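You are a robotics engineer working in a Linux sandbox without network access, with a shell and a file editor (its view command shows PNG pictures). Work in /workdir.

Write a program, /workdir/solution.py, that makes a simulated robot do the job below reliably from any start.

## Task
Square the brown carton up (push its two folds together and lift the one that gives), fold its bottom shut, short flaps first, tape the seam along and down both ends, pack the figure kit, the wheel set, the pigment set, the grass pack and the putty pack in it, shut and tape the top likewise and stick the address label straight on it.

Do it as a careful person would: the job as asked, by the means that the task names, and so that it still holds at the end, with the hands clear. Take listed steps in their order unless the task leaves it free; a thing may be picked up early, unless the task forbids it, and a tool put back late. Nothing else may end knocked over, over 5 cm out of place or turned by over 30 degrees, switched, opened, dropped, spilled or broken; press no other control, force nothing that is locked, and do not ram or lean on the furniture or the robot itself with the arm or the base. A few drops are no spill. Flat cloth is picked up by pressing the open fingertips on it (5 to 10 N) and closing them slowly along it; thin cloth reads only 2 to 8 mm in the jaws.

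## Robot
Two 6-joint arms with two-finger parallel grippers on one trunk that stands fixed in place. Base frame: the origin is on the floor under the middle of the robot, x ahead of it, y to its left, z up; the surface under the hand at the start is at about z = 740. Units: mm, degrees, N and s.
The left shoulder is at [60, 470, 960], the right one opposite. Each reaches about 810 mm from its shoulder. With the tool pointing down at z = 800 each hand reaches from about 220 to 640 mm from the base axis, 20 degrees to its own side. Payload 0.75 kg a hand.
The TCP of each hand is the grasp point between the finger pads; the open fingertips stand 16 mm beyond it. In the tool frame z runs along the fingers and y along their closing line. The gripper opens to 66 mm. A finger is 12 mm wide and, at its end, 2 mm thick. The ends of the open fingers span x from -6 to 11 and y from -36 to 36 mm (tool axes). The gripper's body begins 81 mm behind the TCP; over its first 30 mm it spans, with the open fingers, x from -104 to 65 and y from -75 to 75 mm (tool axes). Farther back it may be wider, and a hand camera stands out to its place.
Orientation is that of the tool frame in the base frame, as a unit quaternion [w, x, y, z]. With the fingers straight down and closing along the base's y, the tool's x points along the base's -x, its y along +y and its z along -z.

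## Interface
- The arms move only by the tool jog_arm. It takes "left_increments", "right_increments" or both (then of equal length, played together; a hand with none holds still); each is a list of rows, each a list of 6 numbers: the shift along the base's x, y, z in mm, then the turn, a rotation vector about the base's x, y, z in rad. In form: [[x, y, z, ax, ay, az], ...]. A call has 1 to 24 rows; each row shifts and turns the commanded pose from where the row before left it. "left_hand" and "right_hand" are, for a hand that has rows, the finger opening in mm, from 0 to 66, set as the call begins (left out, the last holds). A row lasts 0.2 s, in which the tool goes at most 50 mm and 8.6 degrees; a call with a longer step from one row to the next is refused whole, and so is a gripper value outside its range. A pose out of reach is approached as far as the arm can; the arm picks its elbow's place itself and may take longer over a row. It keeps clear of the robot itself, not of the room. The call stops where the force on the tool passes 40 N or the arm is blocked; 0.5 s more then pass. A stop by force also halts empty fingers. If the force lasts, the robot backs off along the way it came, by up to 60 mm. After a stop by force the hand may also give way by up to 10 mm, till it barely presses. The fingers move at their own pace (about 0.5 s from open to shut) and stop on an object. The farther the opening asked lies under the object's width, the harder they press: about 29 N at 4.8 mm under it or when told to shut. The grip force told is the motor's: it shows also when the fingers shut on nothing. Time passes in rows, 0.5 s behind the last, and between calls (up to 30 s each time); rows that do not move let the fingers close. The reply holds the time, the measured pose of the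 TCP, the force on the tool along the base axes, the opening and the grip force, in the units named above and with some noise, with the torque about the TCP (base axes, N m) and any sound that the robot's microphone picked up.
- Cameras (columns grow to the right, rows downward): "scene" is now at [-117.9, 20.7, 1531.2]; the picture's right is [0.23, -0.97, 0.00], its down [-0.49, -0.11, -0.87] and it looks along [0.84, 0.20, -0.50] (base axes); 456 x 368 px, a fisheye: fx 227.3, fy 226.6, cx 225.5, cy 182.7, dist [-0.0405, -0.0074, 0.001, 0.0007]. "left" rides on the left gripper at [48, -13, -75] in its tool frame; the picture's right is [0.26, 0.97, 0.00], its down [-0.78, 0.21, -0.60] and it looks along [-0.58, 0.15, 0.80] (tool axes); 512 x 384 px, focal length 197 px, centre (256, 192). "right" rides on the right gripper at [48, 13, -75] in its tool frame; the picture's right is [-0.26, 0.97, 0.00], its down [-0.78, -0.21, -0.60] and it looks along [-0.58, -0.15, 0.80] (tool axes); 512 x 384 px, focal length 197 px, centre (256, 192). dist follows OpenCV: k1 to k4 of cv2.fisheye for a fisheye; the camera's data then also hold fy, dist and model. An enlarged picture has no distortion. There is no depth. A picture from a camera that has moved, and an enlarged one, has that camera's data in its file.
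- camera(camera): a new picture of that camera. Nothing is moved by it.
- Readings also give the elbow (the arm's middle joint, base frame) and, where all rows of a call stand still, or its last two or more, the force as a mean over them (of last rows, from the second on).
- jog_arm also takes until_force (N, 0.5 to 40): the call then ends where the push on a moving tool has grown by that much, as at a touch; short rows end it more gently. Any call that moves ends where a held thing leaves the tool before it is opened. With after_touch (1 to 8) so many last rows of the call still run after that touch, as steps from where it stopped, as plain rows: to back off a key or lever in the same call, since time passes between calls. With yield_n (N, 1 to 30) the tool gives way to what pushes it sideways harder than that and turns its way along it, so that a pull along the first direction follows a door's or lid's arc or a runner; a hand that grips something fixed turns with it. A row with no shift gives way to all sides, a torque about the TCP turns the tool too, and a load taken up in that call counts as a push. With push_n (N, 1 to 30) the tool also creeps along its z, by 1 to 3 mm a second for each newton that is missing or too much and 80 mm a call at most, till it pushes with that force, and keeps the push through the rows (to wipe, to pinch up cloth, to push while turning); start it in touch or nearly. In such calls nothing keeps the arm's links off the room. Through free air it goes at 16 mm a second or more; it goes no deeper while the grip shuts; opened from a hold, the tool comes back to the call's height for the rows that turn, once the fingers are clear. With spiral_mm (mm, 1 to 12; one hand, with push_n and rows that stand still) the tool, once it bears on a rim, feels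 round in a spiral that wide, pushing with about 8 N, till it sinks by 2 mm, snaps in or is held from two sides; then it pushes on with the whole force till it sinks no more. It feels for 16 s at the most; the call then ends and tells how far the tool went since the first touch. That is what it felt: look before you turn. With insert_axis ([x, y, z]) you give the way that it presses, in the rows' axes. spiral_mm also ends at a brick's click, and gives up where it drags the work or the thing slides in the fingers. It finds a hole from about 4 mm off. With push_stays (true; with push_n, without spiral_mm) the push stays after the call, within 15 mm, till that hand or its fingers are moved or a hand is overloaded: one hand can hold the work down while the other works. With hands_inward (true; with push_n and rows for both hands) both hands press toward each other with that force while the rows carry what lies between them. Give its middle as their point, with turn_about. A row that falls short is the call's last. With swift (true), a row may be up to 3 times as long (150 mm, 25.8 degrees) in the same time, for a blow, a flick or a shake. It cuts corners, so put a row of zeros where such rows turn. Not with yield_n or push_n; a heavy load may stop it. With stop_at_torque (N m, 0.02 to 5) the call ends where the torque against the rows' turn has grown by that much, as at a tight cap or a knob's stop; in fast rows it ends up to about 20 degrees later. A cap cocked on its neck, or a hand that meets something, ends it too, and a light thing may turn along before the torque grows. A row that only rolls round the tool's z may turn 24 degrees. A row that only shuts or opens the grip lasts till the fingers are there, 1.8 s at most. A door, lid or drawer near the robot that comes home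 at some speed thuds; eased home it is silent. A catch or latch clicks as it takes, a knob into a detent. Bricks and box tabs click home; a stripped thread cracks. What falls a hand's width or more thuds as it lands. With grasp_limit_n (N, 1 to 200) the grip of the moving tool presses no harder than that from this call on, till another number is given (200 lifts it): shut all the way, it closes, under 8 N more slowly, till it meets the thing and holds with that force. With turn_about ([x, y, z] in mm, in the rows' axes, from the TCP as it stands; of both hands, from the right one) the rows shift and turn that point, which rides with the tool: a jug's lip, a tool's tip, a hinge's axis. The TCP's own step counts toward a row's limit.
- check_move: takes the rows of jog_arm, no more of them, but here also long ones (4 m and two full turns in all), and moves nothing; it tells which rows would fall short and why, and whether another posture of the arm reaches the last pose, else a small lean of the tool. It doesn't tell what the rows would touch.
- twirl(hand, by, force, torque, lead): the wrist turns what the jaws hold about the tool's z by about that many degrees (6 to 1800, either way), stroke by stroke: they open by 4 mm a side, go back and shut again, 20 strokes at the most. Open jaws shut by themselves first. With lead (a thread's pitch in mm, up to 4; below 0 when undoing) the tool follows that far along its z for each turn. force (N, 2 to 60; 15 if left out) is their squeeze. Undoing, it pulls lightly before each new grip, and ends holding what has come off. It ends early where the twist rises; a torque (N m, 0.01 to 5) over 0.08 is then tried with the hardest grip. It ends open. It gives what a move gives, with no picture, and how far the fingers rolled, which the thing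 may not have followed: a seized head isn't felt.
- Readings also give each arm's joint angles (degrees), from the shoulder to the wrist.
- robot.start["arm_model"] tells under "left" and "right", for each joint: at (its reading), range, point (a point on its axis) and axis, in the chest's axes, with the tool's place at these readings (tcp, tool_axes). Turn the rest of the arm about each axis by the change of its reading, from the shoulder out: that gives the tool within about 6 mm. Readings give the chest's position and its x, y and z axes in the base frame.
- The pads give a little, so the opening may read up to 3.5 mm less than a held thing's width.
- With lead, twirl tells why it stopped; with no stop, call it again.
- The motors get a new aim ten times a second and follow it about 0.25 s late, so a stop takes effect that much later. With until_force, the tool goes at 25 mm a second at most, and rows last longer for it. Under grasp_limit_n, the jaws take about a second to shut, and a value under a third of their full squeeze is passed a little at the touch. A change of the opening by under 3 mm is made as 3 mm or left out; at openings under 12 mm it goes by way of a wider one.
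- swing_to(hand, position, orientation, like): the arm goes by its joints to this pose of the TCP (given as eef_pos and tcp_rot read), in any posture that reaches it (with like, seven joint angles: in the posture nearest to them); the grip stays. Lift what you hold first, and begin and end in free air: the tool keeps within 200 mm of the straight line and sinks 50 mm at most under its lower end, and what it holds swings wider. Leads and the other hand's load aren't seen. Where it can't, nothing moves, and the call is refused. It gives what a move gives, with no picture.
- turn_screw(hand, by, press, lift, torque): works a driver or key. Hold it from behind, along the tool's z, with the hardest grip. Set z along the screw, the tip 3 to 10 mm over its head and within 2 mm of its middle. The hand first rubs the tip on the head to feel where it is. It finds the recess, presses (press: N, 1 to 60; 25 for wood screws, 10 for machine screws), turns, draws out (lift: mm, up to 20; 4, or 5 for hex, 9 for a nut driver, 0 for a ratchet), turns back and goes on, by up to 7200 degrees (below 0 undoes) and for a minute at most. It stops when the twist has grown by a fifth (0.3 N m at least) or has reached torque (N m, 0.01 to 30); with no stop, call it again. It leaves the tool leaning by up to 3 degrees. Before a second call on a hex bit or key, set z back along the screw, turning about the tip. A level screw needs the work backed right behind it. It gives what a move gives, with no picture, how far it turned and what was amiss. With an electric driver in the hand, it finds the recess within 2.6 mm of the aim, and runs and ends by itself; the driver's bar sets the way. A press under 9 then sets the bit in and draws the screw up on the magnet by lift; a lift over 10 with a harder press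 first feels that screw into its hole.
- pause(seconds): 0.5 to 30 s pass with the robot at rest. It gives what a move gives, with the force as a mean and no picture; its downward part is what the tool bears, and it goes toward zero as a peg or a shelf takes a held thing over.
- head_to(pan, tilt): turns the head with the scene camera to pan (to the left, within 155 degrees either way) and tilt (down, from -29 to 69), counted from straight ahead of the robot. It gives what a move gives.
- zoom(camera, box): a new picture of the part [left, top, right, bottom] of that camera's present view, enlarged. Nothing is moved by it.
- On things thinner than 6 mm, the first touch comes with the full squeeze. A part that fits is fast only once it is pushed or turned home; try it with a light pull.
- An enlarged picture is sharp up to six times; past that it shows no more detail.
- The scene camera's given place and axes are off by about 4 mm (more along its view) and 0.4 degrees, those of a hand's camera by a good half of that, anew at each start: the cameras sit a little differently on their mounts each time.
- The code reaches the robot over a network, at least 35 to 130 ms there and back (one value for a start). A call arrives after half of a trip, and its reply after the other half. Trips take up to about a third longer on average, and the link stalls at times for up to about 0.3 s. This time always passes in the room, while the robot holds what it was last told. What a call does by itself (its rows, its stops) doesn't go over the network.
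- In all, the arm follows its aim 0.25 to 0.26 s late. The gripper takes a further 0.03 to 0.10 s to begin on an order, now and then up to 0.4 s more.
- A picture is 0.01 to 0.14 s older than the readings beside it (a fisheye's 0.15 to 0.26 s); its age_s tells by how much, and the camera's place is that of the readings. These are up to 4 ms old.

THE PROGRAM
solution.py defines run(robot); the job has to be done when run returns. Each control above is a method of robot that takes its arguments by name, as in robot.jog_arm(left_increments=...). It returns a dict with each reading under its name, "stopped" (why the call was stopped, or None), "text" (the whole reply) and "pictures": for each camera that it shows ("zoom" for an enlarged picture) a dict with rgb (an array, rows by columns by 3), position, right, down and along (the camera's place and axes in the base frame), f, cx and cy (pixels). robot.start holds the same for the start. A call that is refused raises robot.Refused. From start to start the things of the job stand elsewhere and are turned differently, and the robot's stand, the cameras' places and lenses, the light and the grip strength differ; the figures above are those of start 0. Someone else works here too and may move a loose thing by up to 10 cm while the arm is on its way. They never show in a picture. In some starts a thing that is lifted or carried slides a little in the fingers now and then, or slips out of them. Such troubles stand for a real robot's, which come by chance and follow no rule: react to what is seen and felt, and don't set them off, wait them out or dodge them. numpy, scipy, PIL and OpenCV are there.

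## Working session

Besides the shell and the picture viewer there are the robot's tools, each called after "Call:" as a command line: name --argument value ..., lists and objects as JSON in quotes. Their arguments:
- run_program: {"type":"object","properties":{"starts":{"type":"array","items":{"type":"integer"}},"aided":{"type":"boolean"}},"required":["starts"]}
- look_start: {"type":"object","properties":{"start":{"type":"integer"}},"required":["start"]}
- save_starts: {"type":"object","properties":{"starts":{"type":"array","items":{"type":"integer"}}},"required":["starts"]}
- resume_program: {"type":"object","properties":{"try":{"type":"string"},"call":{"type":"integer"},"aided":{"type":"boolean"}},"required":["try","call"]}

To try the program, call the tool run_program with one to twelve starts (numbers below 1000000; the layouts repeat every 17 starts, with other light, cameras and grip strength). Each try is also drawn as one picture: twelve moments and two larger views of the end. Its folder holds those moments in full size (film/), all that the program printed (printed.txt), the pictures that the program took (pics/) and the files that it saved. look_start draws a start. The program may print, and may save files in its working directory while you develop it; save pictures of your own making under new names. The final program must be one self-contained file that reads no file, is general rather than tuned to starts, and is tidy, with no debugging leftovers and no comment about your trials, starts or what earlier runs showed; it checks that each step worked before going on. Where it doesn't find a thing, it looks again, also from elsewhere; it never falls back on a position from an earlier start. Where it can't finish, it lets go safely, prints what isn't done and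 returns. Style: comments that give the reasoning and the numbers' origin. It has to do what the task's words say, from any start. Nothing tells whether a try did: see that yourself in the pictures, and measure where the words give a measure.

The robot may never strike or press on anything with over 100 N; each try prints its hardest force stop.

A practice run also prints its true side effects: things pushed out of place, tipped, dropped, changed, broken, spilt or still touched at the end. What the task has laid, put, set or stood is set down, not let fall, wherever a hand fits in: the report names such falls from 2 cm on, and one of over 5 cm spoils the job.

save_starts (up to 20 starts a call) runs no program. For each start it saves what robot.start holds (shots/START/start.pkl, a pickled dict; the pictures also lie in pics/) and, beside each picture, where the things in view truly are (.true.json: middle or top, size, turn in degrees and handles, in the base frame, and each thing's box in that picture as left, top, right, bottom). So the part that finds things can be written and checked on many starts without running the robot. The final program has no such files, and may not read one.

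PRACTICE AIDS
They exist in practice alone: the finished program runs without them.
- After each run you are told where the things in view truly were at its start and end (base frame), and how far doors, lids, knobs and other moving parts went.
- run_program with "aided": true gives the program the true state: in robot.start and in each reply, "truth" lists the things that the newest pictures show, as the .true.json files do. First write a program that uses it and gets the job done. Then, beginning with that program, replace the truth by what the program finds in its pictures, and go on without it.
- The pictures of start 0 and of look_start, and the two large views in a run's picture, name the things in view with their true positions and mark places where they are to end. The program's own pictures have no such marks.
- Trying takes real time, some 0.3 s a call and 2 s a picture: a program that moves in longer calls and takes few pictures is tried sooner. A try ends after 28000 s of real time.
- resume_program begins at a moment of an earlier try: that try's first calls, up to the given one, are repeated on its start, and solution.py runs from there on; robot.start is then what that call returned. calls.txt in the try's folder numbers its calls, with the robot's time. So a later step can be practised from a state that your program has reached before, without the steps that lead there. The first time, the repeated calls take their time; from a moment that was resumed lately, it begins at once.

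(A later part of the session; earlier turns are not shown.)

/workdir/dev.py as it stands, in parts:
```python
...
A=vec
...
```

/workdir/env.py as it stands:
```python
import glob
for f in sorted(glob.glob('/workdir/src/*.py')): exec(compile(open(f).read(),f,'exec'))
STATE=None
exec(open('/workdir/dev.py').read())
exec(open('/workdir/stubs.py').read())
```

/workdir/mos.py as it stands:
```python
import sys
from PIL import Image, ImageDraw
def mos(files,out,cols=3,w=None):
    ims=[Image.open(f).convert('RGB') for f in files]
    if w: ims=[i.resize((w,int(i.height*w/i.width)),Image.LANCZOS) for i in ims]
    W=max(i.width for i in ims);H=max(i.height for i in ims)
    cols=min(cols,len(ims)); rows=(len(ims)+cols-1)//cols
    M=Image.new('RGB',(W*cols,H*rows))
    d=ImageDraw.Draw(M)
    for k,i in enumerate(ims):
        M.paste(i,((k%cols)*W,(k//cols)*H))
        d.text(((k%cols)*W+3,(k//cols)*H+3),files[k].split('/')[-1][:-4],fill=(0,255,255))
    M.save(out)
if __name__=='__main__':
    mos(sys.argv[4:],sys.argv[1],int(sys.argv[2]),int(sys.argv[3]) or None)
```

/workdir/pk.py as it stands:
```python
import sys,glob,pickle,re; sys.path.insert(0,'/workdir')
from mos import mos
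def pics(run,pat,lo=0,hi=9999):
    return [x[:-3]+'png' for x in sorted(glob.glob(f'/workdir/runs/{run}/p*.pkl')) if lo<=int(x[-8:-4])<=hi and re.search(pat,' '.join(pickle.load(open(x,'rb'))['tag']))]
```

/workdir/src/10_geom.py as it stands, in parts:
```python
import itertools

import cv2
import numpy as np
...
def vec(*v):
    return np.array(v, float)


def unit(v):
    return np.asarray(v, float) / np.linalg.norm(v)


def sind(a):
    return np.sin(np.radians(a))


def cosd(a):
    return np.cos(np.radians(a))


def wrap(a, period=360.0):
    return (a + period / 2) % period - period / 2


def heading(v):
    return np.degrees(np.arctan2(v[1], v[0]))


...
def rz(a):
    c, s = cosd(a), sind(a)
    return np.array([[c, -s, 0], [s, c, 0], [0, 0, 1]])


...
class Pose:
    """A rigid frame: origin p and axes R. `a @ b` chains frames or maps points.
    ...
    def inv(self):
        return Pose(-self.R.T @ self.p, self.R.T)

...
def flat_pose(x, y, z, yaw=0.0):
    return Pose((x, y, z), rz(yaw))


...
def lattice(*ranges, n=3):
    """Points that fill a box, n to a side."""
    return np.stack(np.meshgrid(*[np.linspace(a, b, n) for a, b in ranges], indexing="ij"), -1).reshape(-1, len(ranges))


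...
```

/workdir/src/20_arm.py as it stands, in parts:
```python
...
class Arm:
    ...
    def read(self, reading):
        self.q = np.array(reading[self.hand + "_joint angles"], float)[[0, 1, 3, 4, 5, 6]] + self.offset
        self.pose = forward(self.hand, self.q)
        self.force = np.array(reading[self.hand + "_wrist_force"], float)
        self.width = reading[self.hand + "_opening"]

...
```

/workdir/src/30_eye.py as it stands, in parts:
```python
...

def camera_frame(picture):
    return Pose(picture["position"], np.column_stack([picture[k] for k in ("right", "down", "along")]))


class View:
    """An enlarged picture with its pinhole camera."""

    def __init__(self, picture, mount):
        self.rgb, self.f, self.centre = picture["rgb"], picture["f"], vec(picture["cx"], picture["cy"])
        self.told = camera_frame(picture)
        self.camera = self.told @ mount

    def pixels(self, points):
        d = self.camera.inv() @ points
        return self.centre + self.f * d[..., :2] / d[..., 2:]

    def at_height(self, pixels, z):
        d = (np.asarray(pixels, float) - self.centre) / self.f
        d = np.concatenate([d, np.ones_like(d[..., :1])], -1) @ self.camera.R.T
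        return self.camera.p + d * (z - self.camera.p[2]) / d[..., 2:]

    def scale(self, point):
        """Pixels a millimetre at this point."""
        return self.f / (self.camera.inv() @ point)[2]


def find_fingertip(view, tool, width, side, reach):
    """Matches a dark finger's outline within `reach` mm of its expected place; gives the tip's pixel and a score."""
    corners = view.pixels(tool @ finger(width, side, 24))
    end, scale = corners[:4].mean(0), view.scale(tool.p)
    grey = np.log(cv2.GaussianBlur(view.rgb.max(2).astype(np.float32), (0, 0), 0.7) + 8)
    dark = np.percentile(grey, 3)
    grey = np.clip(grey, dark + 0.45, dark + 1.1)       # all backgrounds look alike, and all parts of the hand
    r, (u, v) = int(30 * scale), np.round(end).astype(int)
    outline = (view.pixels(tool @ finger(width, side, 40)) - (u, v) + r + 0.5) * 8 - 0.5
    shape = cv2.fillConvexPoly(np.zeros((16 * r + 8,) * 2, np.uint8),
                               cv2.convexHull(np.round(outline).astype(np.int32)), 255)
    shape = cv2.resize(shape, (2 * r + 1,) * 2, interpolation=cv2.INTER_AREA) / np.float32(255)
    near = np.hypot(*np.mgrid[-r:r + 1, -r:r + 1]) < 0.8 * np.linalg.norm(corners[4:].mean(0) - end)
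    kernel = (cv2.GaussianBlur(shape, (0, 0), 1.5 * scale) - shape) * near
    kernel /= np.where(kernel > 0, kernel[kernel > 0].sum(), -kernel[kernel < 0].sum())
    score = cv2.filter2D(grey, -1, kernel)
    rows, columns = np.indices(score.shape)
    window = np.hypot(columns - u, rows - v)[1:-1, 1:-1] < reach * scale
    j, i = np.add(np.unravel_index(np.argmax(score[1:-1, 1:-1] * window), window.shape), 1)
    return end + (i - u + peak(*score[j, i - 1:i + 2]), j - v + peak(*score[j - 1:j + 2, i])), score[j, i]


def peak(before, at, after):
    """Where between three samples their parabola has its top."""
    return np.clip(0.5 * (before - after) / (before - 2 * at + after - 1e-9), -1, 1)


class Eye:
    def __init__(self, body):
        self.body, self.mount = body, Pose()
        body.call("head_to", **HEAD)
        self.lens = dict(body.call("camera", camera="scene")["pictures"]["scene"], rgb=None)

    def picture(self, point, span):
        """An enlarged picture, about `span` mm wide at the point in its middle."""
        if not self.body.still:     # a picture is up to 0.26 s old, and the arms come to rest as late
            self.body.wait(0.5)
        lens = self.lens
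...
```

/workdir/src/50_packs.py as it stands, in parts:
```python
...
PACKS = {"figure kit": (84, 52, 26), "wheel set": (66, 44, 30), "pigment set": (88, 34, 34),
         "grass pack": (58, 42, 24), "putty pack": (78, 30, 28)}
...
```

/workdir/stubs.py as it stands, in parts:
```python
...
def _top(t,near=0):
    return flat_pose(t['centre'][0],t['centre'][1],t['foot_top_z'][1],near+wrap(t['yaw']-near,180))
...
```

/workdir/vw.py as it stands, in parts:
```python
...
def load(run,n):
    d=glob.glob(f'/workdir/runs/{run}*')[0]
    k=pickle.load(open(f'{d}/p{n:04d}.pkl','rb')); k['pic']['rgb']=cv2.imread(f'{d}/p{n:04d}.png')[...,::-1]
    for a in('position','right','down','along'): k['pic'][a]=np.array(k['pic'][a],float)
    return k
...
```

View /workdir/v/a.png

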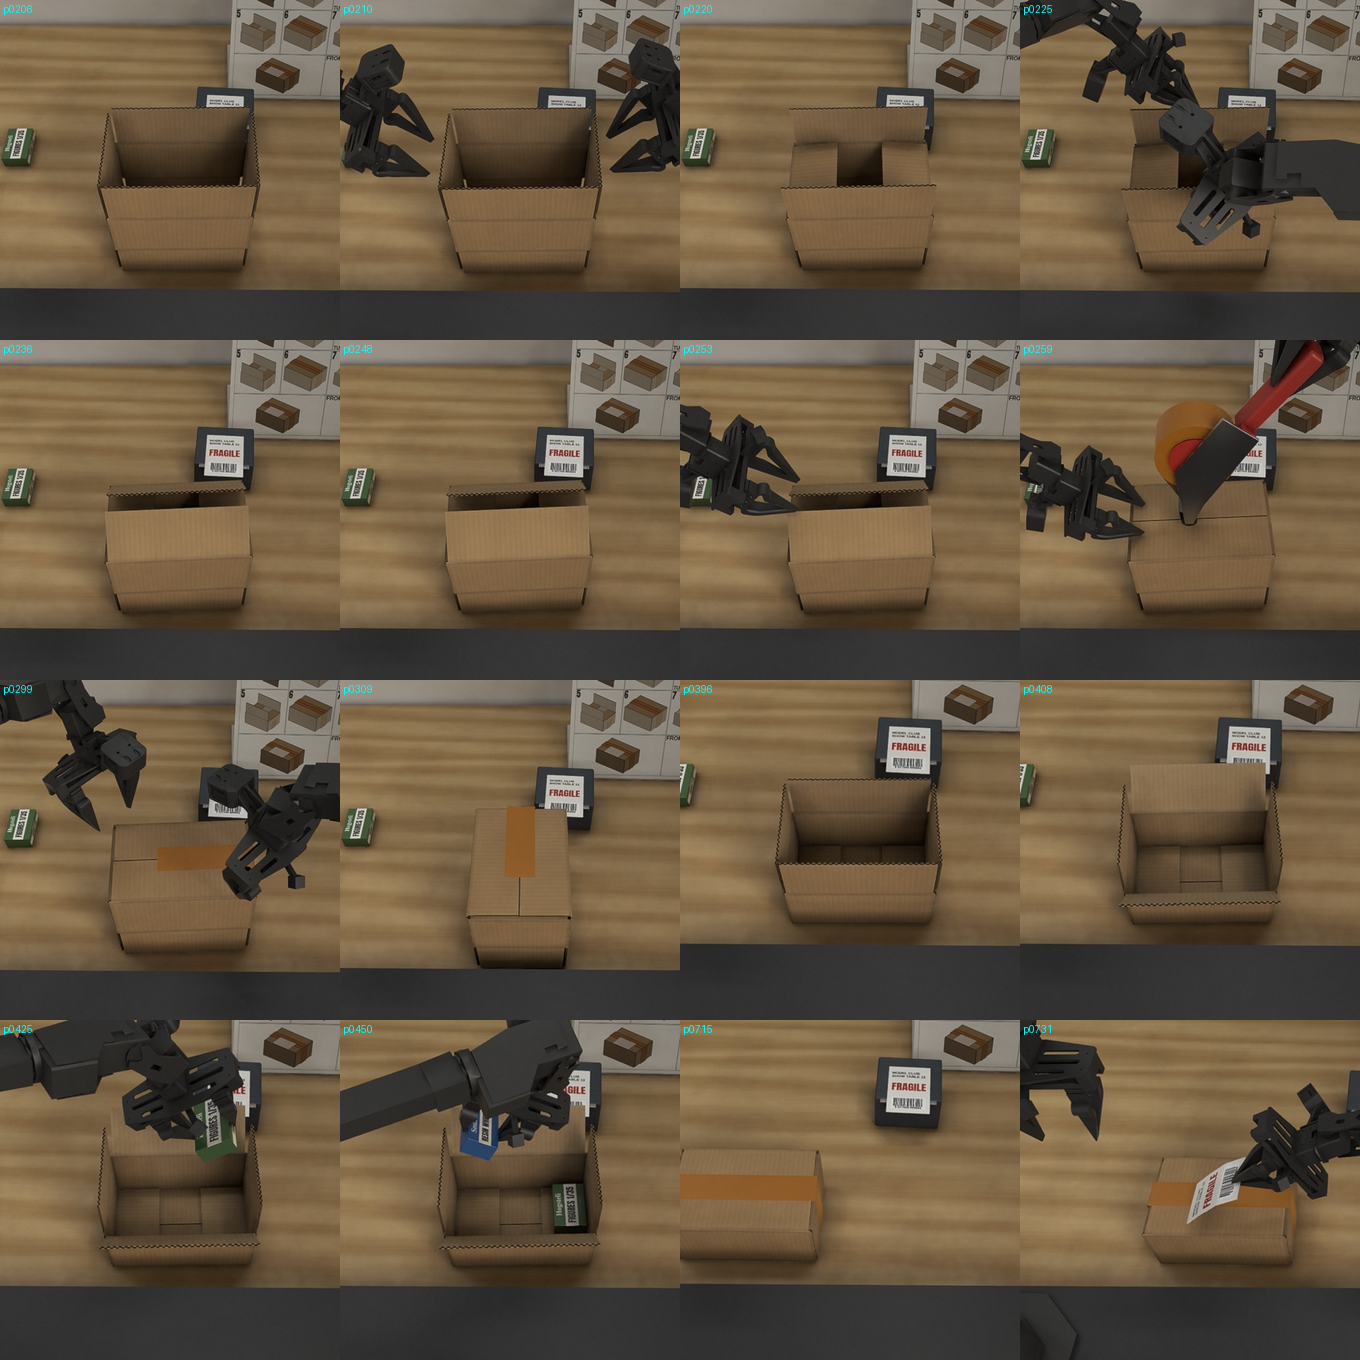

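```bash
cd /workdir && python3 - <<'E'
from pk import *
L=[pics(r,'find_packs')[0] for r in('083_start0','084_start4','084_start8')]+pics('084_start7','find_packs',460,500)[:1]
L+=pics('084_start4','t_find_pack ')[:4]
L+=[pics(r,'find_packed')[-1] for r in('083_start0','084_start7')]+pics('084_start8','find_gun')[:2]
L+=pics('084_start8','find_held_gun')[:4]
mos(L,'/workdir/v/a.png',4,360)
E
```

```text
(no output)
```

View /workdir/v/a.png

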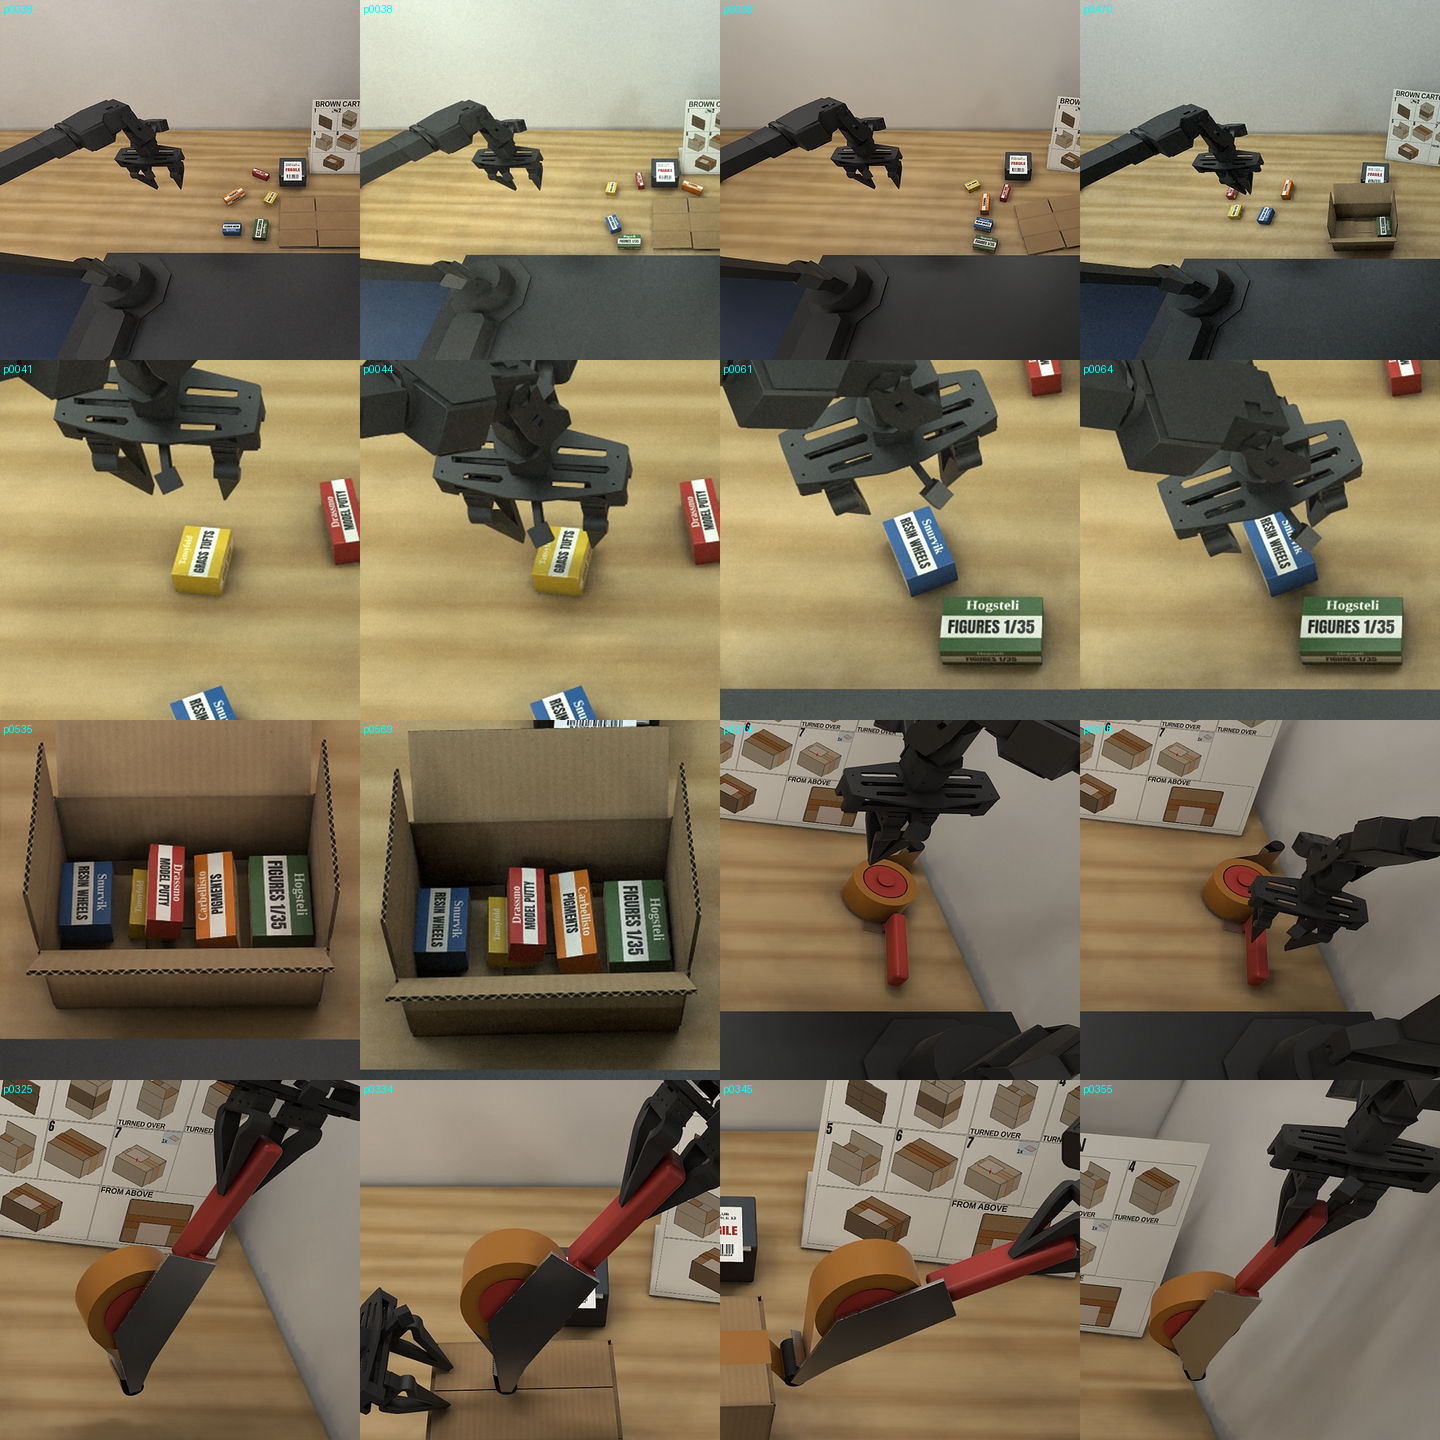

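```bash
cd /workdir && cat > pv.py <<'E'
exec(open('/workdir/env.py').read())
from pk import *
def ld(f):
    k=pickle.load(open(f[:-3]+'pkl','rb')); k['pic']['rgb']=cv2.imread(f)[...,::-1].copy()
    for a in('position','right','down','along'): k['pic'][a]=np.array(k['pic'][a],float)
    k['T']={t['name']:t for t in k['truth']}; k['f']=f
    k['mount']=Pose(*k['mount']) if k.get('mount') else Pose()
    return k
def samp(v,pts):
    p=np.round(v.pixels(np.array(pts))).astype(int); ok=(p>=0).all(1)&(p<456).all(1)
    return np.median(v.rgb[p[ok,1],p[ok,0]].astype(float),0)
RUNS=['083_start0','084_start1','084_start2','083_start3','084_start4','084_start5','084_start7','084_start8']
def save(im,n='a'): cv2.imwrite(f'/workdir/v/{n}.png',np.ascontiguousarray(im[...,::-1]))
def grid(ims,cols,w=340):
    ims=[cv2.resize(i,(w,w*i.shape[0]//i.shape[1]),interpolation=cv2.INTER_AREA) for i in ims]
    while len(ims)%cols: ims.append(0*ims[0])
    save(np.vstack([np.hstack(ims[i:i+cols]) for i in range(0,len(ims),cols)]))
E
cat > t.py <<'E'
exec(open('/workdir/pv.py').read())
np.set_printoptions(precision=2)
rows={}
for r in RUNS:
    k=ld(pics(r,'find_packs')[0]); v=View(k['pic'],k['mount'])
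    tab=samp(v,lattice((250,520),(300,500),(740,740),n=12)); F=lambda c:np.log((c+3)/(tab+3))
    def add(n,c): f=F(c); rows.setdefault(n,[]).append([f[0]-f[1],f[2]-f[1],f.max() if 0 else f[1]])
    rows.setdefault('TABLE',[]).append(tab)
    add('plate',samp(v,lattice((50,150),(-100,100),(833,833),n=5)))
    for f in pics(r,'t_find_pack '):
        k=ld(f); v=View(k['pic'],k['mount']); c=v.at_height(v.centre,765)
        for n in PACKS:
            if n in k['T'] and np.linalg.norm((k['T'][n]['centre']-c)[:2])<30:
                p=_top(k['T'][n]); L,W,H=PACKS[n]
                add(n,samp(v,p@np.array([(x,s*(W/2-3),0) for x in np.linspace(-L/2+3,L/2-3,20) for s in(1,-1)])))
                add('white',np.percentile([samp(v,[p@(x,y,0)]) for x in np.linspace(-L/2+3,L/2-3,20) for y in(-3,0,3)],80,axis=0))
    k=ld(pics(r,'find_sleeve')[0]); v=View(k['pic'],k['mount']); add('carton flat',samp(v,A(*k['T']['brown carton back wall']['centre'])+lattice((-30,30),(-30,30),(0,0),n=5)))
    add('table2',samp(v,lattice((300,500),(110,160),(740,740),n=8)))
    k=ld(pics(r,'find_gun')[0]); v=View(k['pic'],k['mount']); t=k['T']['red tape gun']; G=flat_pose(*t['centre'],t['yaw'])
    add('handle',samp(v,G@lattice((-140,-40),(-20,-14),(15,15),n=5))); add('hub',samp(v,G@lattice((25,55),(-5,20),(28,28),n=5))); add('roll top',samp(v,G@lattice((-8,-2),(0,14),(24,24),n=5))); add('roll side',samp(v,G@lattice((-12,-12),(0,14),(-10,10),n=5)))
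    for f in pics(r,'tape_on_top')[1::2]:
        k=ld(f); v=View(k['pic'],k['mount']); i=k['T'].get('brown carton inside'); 
        if not i: continue
        z=909 if i['top'][2]>880 else 835; c=A(*i['top'][:2],z)
        add('tape',samp(v,c+lattice((-12,12),(-90,-20),(0,0),n=5))); add('carton top',samp(v,c+lattice((-60,-35),(-90,20),(0,0),n=5))); add('carton wall',samp(v,c+lattice((-78,-78),(-90,20),(-70,-20),n=5)))
    k=ld(pics(r,'find_label')[0]); v=View(k['pic'],k['mount']); t=k['T']['address label']; G=flat_pose(*t['centre'],t['yaw']+90)
    add('label',samp(v,G@lattice((-50,50),(32,35),(0,0),n=6))); add('feeder',samp(v,G@lattice((-10,50),(45,55),(-3,-3),n=6)))
for n,a in rows.items(): a=np.array(a); print(f'{n:12s}',len(a),np.percentile(a,5,axis=0),np.median(a,0),np.percentile(a,95,axis=0))
E
python3 t.py
```

```text
TABLE        8 [154.72 127.3   86.05] [176.25 146.5  101.5 ] [210.53 179.5  124.25]
plate        8 [-0.19  0.31 -0.88] [-0.17  0.33 -0.81] [-0.16  0.35 -0.74]
carton flat  8 [ 0.04 -0.04 -0.42] [ 0.05 -0.01 -0.32] [ 0.06  0.01 -0.26]
table2       8 [ 0.   -0.03 -0.12] [ 0.01 -0.02 -0.07] [ 0.02  0.   -0.04]
handle       8 [ 0.8   0.17 -1.2 ] [ 0.83  0.2  -1.1 ] [ 0.86  0.21 -1.03]
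hub          8 [ 0.81  0.17 -1.18] [ 0.84  0.21 -1.07] [ 0.87  0.23 -1.  ]
roll top     8 [ 0.22 -0.72 -1.06] [ 0.25 -0.41 -0.5 ] [ 0.33 -0.36 -0.43]
roll side    8 [ 0.29 -0.69 -1.55] [ 0.34 -0.54 -1.24] [ 0.36 -0.18 -1.07]
tape         30 [ 0.04 -0.36 -0.41] [ 0.21 -0.3  -0.3 ] [ 0.23 -0.01 -0.22]
carton top   30 [ 0.02 -0.05 -0.3 ] [ 0.03 -0.02 -0.21] [ 0.05  0.01 -0.09]
carton wall  30 [ 0.05 -0.12 -1.04] [ 0.08 -0.05 -0.77] [ 0.11 -0.01 -0.3 ]
label        8 [-0.19  0.3   0.34] [-0.17  0.31  0.45] [-0.13  0.36  0.51]
feeder       8 [-0.24  0.35 -0.72] [-0.21  0.37 -0.69] [-0.19  0.39 -0.43]
pigment set  8 [nan nan nan] [nan nan nan] [nan nan nan]
white        8 [nan nan nan] [nan nan nan] [nan nan nan]
numpy/_core/fromnumeric.py:3860: RuntimeWarning: Mean of empty slice.
  return _methods._mean(a, axis=axis, dtype=dtype,
numpy/_core/_methods.py:136: RuntimeWarning: invalid value encountered in divide
  ret = um.true_divide(
```

```bash
cd /workdir && sed -i 's/v.at_height(v.centre,765)/v.at_height((228,228),765)/' t.py && python3 t.py 2>&1 | grep -E 'pack|set|kit|white'; python3 - <<'E'
exec(open('/workdir/pv.py').read())
for pat in('find_packs','t_find_pack ','find_gun','find_box'):
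    k=ld(pics(RUNS[0],pat)[0]); print(pat,k['kw'],{a:b for a,b in k['pic'].items() if a!='rgb'},k['pic']['rgb'].shape)
E
```

```text
wheel set    21 [-0.67  0.3  -1.2 ] [-0.55  0.63 -0.67] [-0.18  0.78 -0.49]
white        80 [-0.18  0.23 -0.77] [-0.15  0.28  0.22] [-0.07  0.32  0.37]
putty pack   12 [ 0.57  0.14 -1.17] [ 0.78  0.2  -1.02] [ 0.87  0.23 -0.85]
figure kit   20 [-0.46 -0.14 -1.35] [-0.4  -0.03 -0.72] [-0.23  0.07 -0.45]
grass pack   16 [-0.03 -0.84 -1.09] [ 0.   -0.58 -0.07] [ 0.07 -0.05  0.11]
pigment set  11 [ 0.22 -0.55 -0.69] [ 0.38 -0.45 -0.38] [ 0.4  -0.32 -0.3 ]
find_packs {'camera': 'scene', 'box': [52, 44, 282, 274]} {'position': array([-137.6,   -0.1, 1490.8]), 'right': array([-0., -1.,  0.]), 'down': array([-0.8,  0. , -0.5]), 'along': array([ 0.5, -0. , -0.8]), 'f': 281.1, 'cx': 367.7, 'cy': 291.9, 'age_s': 0.199} (456, 456, 3)
t_find_pack  {'camera': 'scene', 'box': [133, 113, 202, 182]} {'position': array([-137.6,   -0.1, 1490.8]), 'right': array([-0., -1.,  0.]), 'down': array([-0.8,  0. , -0.5]), 'along': array([ 0.5, -0. , -0.8]), 'f': 1307.4, 'cx': 591.3, 'cy': 453.5, 'age_s': 0.184} (456, 456, 3)
find_gun {'camera': 'scene', 'box': [282, 111, 389, 218]} {'position': array([-137.6,   -0.1, 1490.8]), 'right': array([-0., -1.,  0.]), 'down': array([-0.8,  0. , -0.5]), 'along': array([ 0.5, -0. , -0.8]), 'f': 646.5, 'cx': -165.3, 'cy': 300.1, 'age_s': 0.187} (456, 456, 3)
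find_box {'camera': 'scene', 'box': [145, 82, 290, 227]} {'position': array([-137.6,   -0.1, 1490.8]), 'right': array([-0., -1.,  0.]), 'down': array([-0.8,  0. , -0.5]), 'along': array([ 0.5, -0. , -0.8]), 'f': 630.3, 'cx': 255.4, 'cy': 322.4, 'age_s': 0.2} (456, 456, 3)
```

```bash
cd /workdir
cat > t.py <<'E'
exec(open('/workdir/pv.py').read())
def rect(v,F,half,s):
    u,w=np.meshgrid(np.arange(-half[0],half[0],1/s),-np.arange(-half[1],half[1],1/s))
    m=v.pixels(F@np.stack([u,w,0*u],-1)).astype(np.float32); return cv2.remap(v.rgb,m[...,0],m[...,1],cv2.INTER_CUBIC).astype(float)
def ticks(im,half,s,d=20):
    im=np.clip(im,0,255).astype(np.uint8)
    for k in range(-400,400,d):
        x=int((k+half[0])*s); y=int((half[1]-k)*s)
        if 0<=x<im.shape[1]: cv2.line(im,(x,0),(x,8),(0,255,255),1); cv2.putText(im,str(k),(x-10,20),0,.35,(0,255,255)); 
        if 0<=y<im.shape[0]: cv2.line(im,(0,y),(8,y),(0,255,255),1); cv2.putText(im,str(k),(10,y+4),0,.35,(0,255,255))
    for a in range(-400,400,d):
        for b in range(-400,400,d): cv2.circle(im,(int((a+half[0])*s),int((half[1]-b)*s)),1,(0,255,255),-1)
    return im
a=[];g=[];h=[]
for r in RUNS:
    k=ld(pics(r,'find_sleeve')[0]); v=View(k['pic'],k['mount']); t=k['T']['brown carton']
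    a.append(rect(v,flat_pose(*t['centre'][:2],751,t['yaw']+90)@flat_pose(0,-75,0,-90),(200,135),3.2))
    for f in pics(r,'find_held_gun'):
        k=ld(f); v=View(k['pic'],k['mount']); t=k['T'].get('red tape gun')
        if not t: continue
        c=A(*t['centre']); d=unit(c-A(*t['handles'][0])); z=unit(np.cross(d,k['arms']['right'][1][:,1])); G=Pose(c,np.column_stack([d,np.cross(z,d),z])@rz(-10.6))
        g.append(rect(v,G@Pose((0,0,-29)),(200,85),3.2))
print(len(g))
save(np.vstack([ticks((np.mean(a,0)-100)*1.8+110,(200,135),3.2),ticks(np.mean(g,0)*1.5,(200,85),3.2)]))
E
python3 t.py
```

```text
108
```

View /workdir/v/a.png

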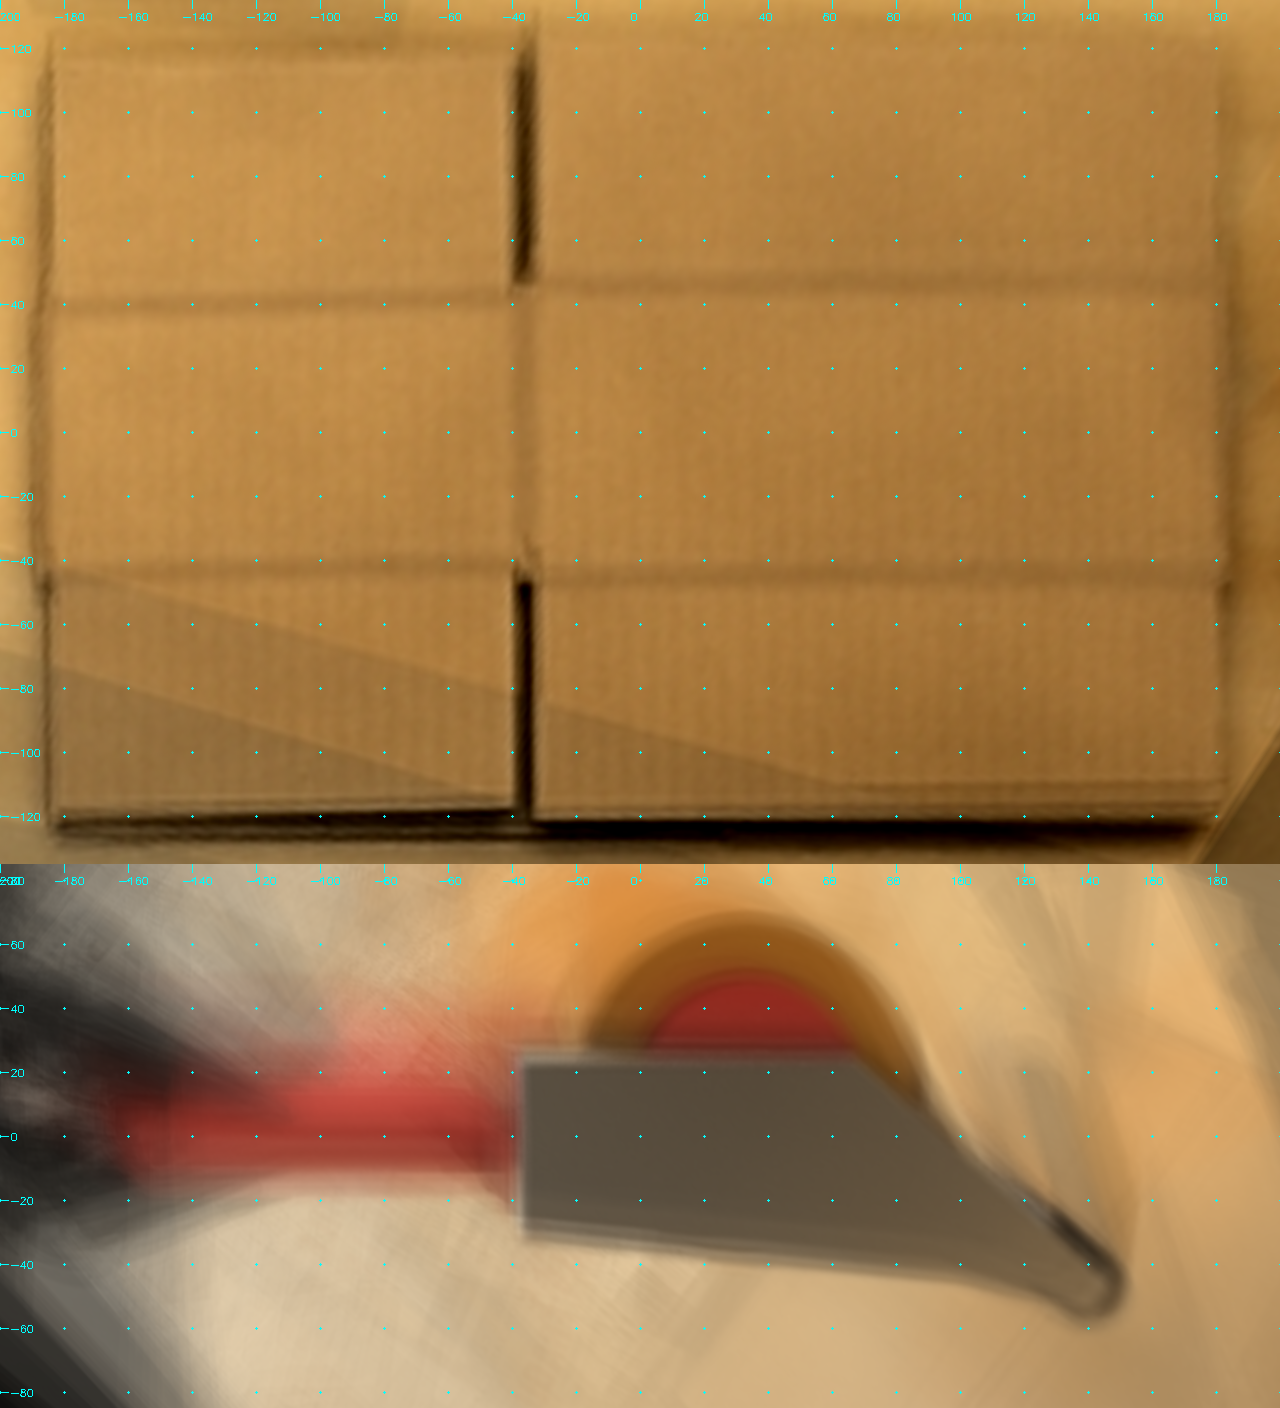

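```bash
cd /workdir && python3 - <<'E'
s=open('src/30_eye.py').read()
s=s.replace('''    """An enlarged picture with its pinhole camera."""

    def __init__(self, picture, mount):
        self.rgb, self.f, self.centre = picture["rgb"], picture["f"], vec(picture["cx"], picture["cy"])
        self.told = camera_frame(picture)
        self.camera = self.told @ mount
''','''    """A picture with its pinhole camera. Colours are taken relative to `table`, which takes out the colour cast."""

    def __init__(self, picture, mount, table=None):
        self.rgb, self.f, self.centre = picture["rgb"], picture["f"], vec(picture["cx"], picture["cy"])
        self.camera, self.table = camera_frame(picture) @ mount, table
''')
s=s.replace('''        return self.f / (self.camera.inv() @ point)[2]

''','''        return self.f / (self.camera.inv() @ point)[2]

    def read(self, image, points, *layer):
        """The image's values where these points show; the border stands in for what lies outside."""
        u, v = np.moveaxis(np.rint(self.pixels(points)).astype(int), -1, 0)
        return image[(*layer, v.clip(0, self.rgb.shape[0] - 1), u.clip(0, self.rgb.shape[1] - 1))]

    @cached_property
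    def colour(self):
        """The logarithms of red over green, of blue over green, and of green."""
        red, green, blue = cv2.split(np.log((cv2.GaussianBlur(self.rgb.astype(np.float32), (0, 0), 0.9) + 3)
                                            / np.float32(self.table + 3)))
        return np.dstack([red - green, blue - green, green])

    def tinted(self, tint, within):
        return np.linalg.norm(self.colour[..., :2] - tint, axis=2) < within

    @cached_property
    def blind(self):
        """The picture's border and the robot's own dark grey parts: they tell nothing about what lies behind."""
        robot = (self.tinted(GREY, 0.16) & (self.colour[..., 2] < -0.4)).astype(np.uint8)
        blind = cv2.dilate(cv2.morphologyEx(robot, cv2.MORPH_OPEN, np.ones((5, 5))), np.ones((7, 7))) > 0
        blind[[0, -1]] = blind[:, [0, -1]] = True
        return blind

    @cached_property
    def to_edge(self):
        """For each of twelve directions, how many pixels it is to the nearest edge that runs about that way."""
        image = np.log((cv2.GaussianBlur(self.rgb.astype(np.float32), (0, 0), 1.1) + 20))
        du, dv = (cv2.Sobel(image, cv2.CV_32F, *d) for d in ((1, 0), (0, 1)))
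        across = 0.5 * np.arctan2(*(cv2.blur(t.sum(2), (3, 3)) for t in (2 * du * dv, du * du - dv * dv)))
        grain = np.median(np.hypot(du, dv).max(2))
        edges = cv2.Canny(*(np.int16(100 * d / grain) for d in (du, dv)), LO, HI, L2gradient=True) > 0
        return np.array([cv2.distanceTransform(np.uint8(~edges | (abs(wrap(np.degrees(across) + 90 - a, 180)) > 16)),
                                               cv2.DIST_L2, 3) for a in range(0, 180, 15)])

    def support(self, points, directions, slack, shifts=0):
        """How well the picture bears out each edge point, from 0 to 1, if it may be off by `slack` pixels."""
        run = self.pixels(points + directions) - self.pixels(points)
        layer = np.rint(heading(run.T) / 15).astype(int) % 12
        return np.maximum(0, 1 - self.read(self.match_map, points + shifts, layer) / slack)

''')
open('src/30_eye.py','w').write(s)
g=open('src/10_geom.py').read().replace('import itertools\n','import itertools\nfrom functools import cached_property\n'); open('src/10_geom.py','w').write(g)
E
cat > t.py <<'E'
exec(open('/workdir/pv.py').read())
GREY=(-0.17,0.32); LO,HI=170,300
def table_of(r):
    k=ld(pics(r,'find_packs')[0]); return samp(View(k['pic'],k['mount']),lattice((250,520),(300,500),(740,740),n=12))
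ims=[]
for r,pat,i in (('083_start3','find_sleeve',0),('084_start7','find_sleeve',1),('084_start4','find_box',4),('084_start7','find_box',26),('084_start8','find_held_gun',1),('084_start7','find_box',-3)):
    k=ld(pics(r,pat)[i]); v=View(k['pic'],k['mount'],table_of(r))
    e=(v.to_edge==0).any(0); im=v.rgb.copy(); im[v.blind]=im[v.blind]//2+(0,0,100); im[e]=(0,255,255); ims.append(im)
grid(ims,3,456)
E
python3 t.py
```

```text
(no output)
```

View /workdir/v/a.png

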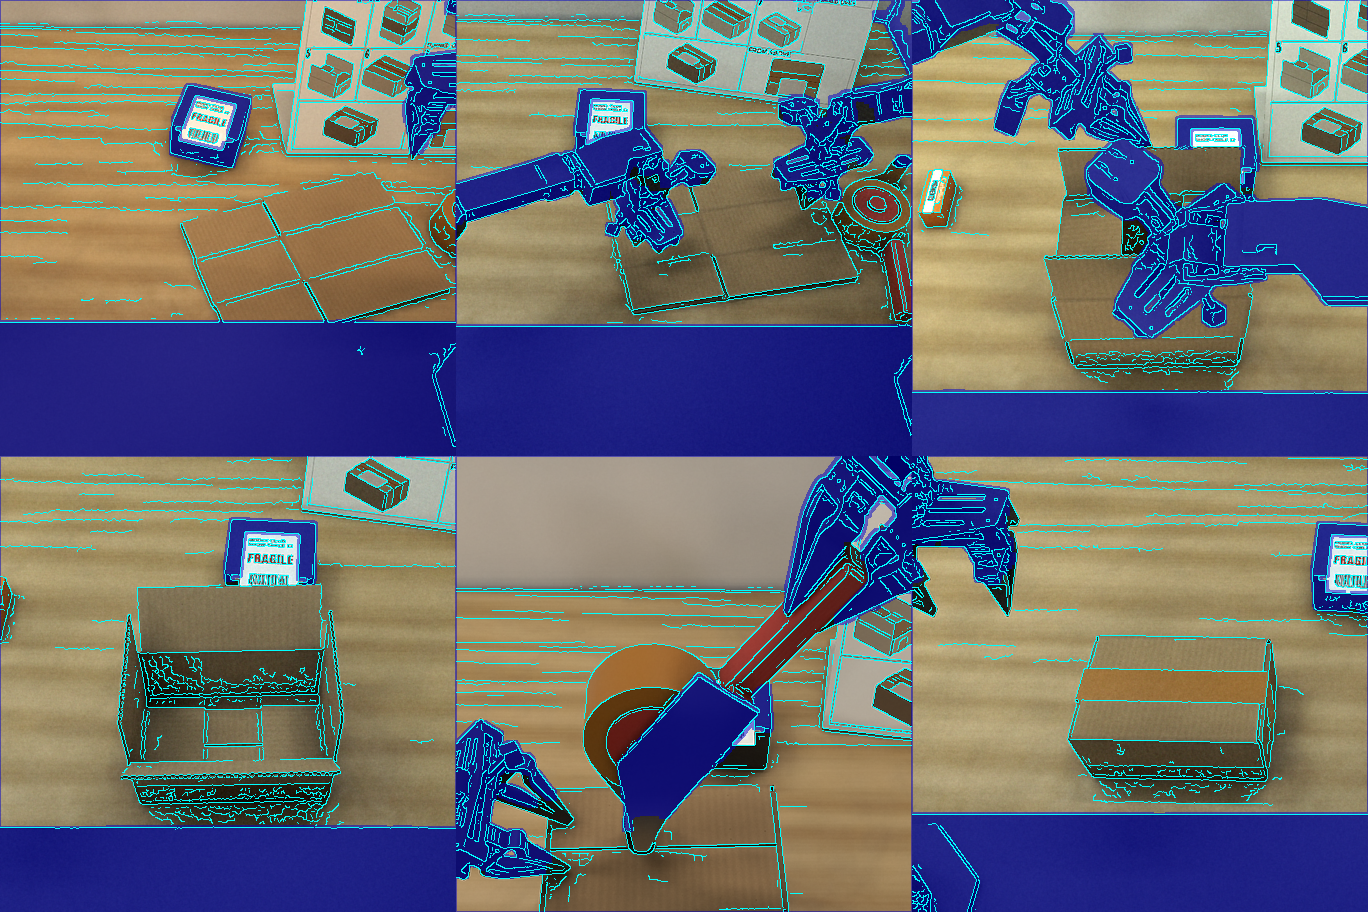

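```bash
cd /workdir && python3 - <<'E'
s=open('src/30_eye.py').read()
i=s.index('    @cached_property\n    def to_edge'); j=s.index('\ndef find_fingertip')
s=s[:i]+'''    @cached_property
    def to_edge(self):
        """For each of twelve directions, how many pixels it is to the nearest edge that runs about that way.

        The filters are long, to get faint edges out of the grain. What a wide one finds as well is mere shading.
        """
        image, layers = np.log(self.rgb.astype(np.float32) + 50), []
        for angle in range(0, 180, 15):
            sharp, soft = (np.linalg.norm(cv2.filter2D(image, -1, slope_filter(angle, s)), axis=2) for s in (1.1, 3.3))
            beside = [cv2.warpAffine(sharp, np.float32([[1, 0, -s * sind(angle)], [0, 1, s * cosd(angle)]]),
                                     sharp.shape[::-1]) for s in (1, -1)]
            edges = (sharp >= np.maximum(*beside)) & (sharp - soft > THR * np.median(sharp))
            layers.append((sharp, edges))
        strongest = np.max([sharp for sharp, _ in layers], 0)
        return np.array([cv2.distanceTransform(np.uint8(~edges | (sharp < 0.75 * strongest)), cv2.DIST_L2, 3)
                         for sharp, edges in layers])

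    def support(self, points, directions, slack, shifts=0):
        """How well the picture bears out each edge point, from -1 to 1, if it may be off by `slack` pixels."""
        layer = np.rint(heading((self.pixels(points + directions) - self.pixels(points)).T) / 15).astype(int) % 12
        off, blind = self.read(points + shifts, self.to_edge, layer), self.read(points + shifts, self.blind)
        return np.where(blind, 0, np.maximum(-1, 1 - 2 * off / slack))


def slope_filter(angle, width):
    """Gives the slope across an edge that runs at this angle."""
    v, u = np.mgrid[-10:11, -10:11]
    along, across = u * cosd(angle) + v * sind(angle), v * cosd(angle) - u * sind(angle)
    kernel = across * np.exp(-(across / width) ** 2 / 2 - (along / 3.5) ** 2 / 2)
    return np.float32(kernel / (kernel * across).sum())

'''+s[j:]
s=s.replace("def read(self, image, points, *layer)","def read(self, points, image, *layer)")
s=s.replace("def camera_frame","GREY = (-0.17, 0.32)\nTHR = 2.0\n\n\ndef camera_frame",1)
open('src/30_eye.py','w').write(s)
E
python3 - <<'E'
import time
s=open('/workdir/t.py').read(); t=time.time(); exec(s); print(time.time()-t)
t=time.time(); View(k['pic'],k['mount'],A(150,130,90)).to_edge; print(time.time()-t)
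E
```

```text
3.6886513233184814
0.4878511428833008
```

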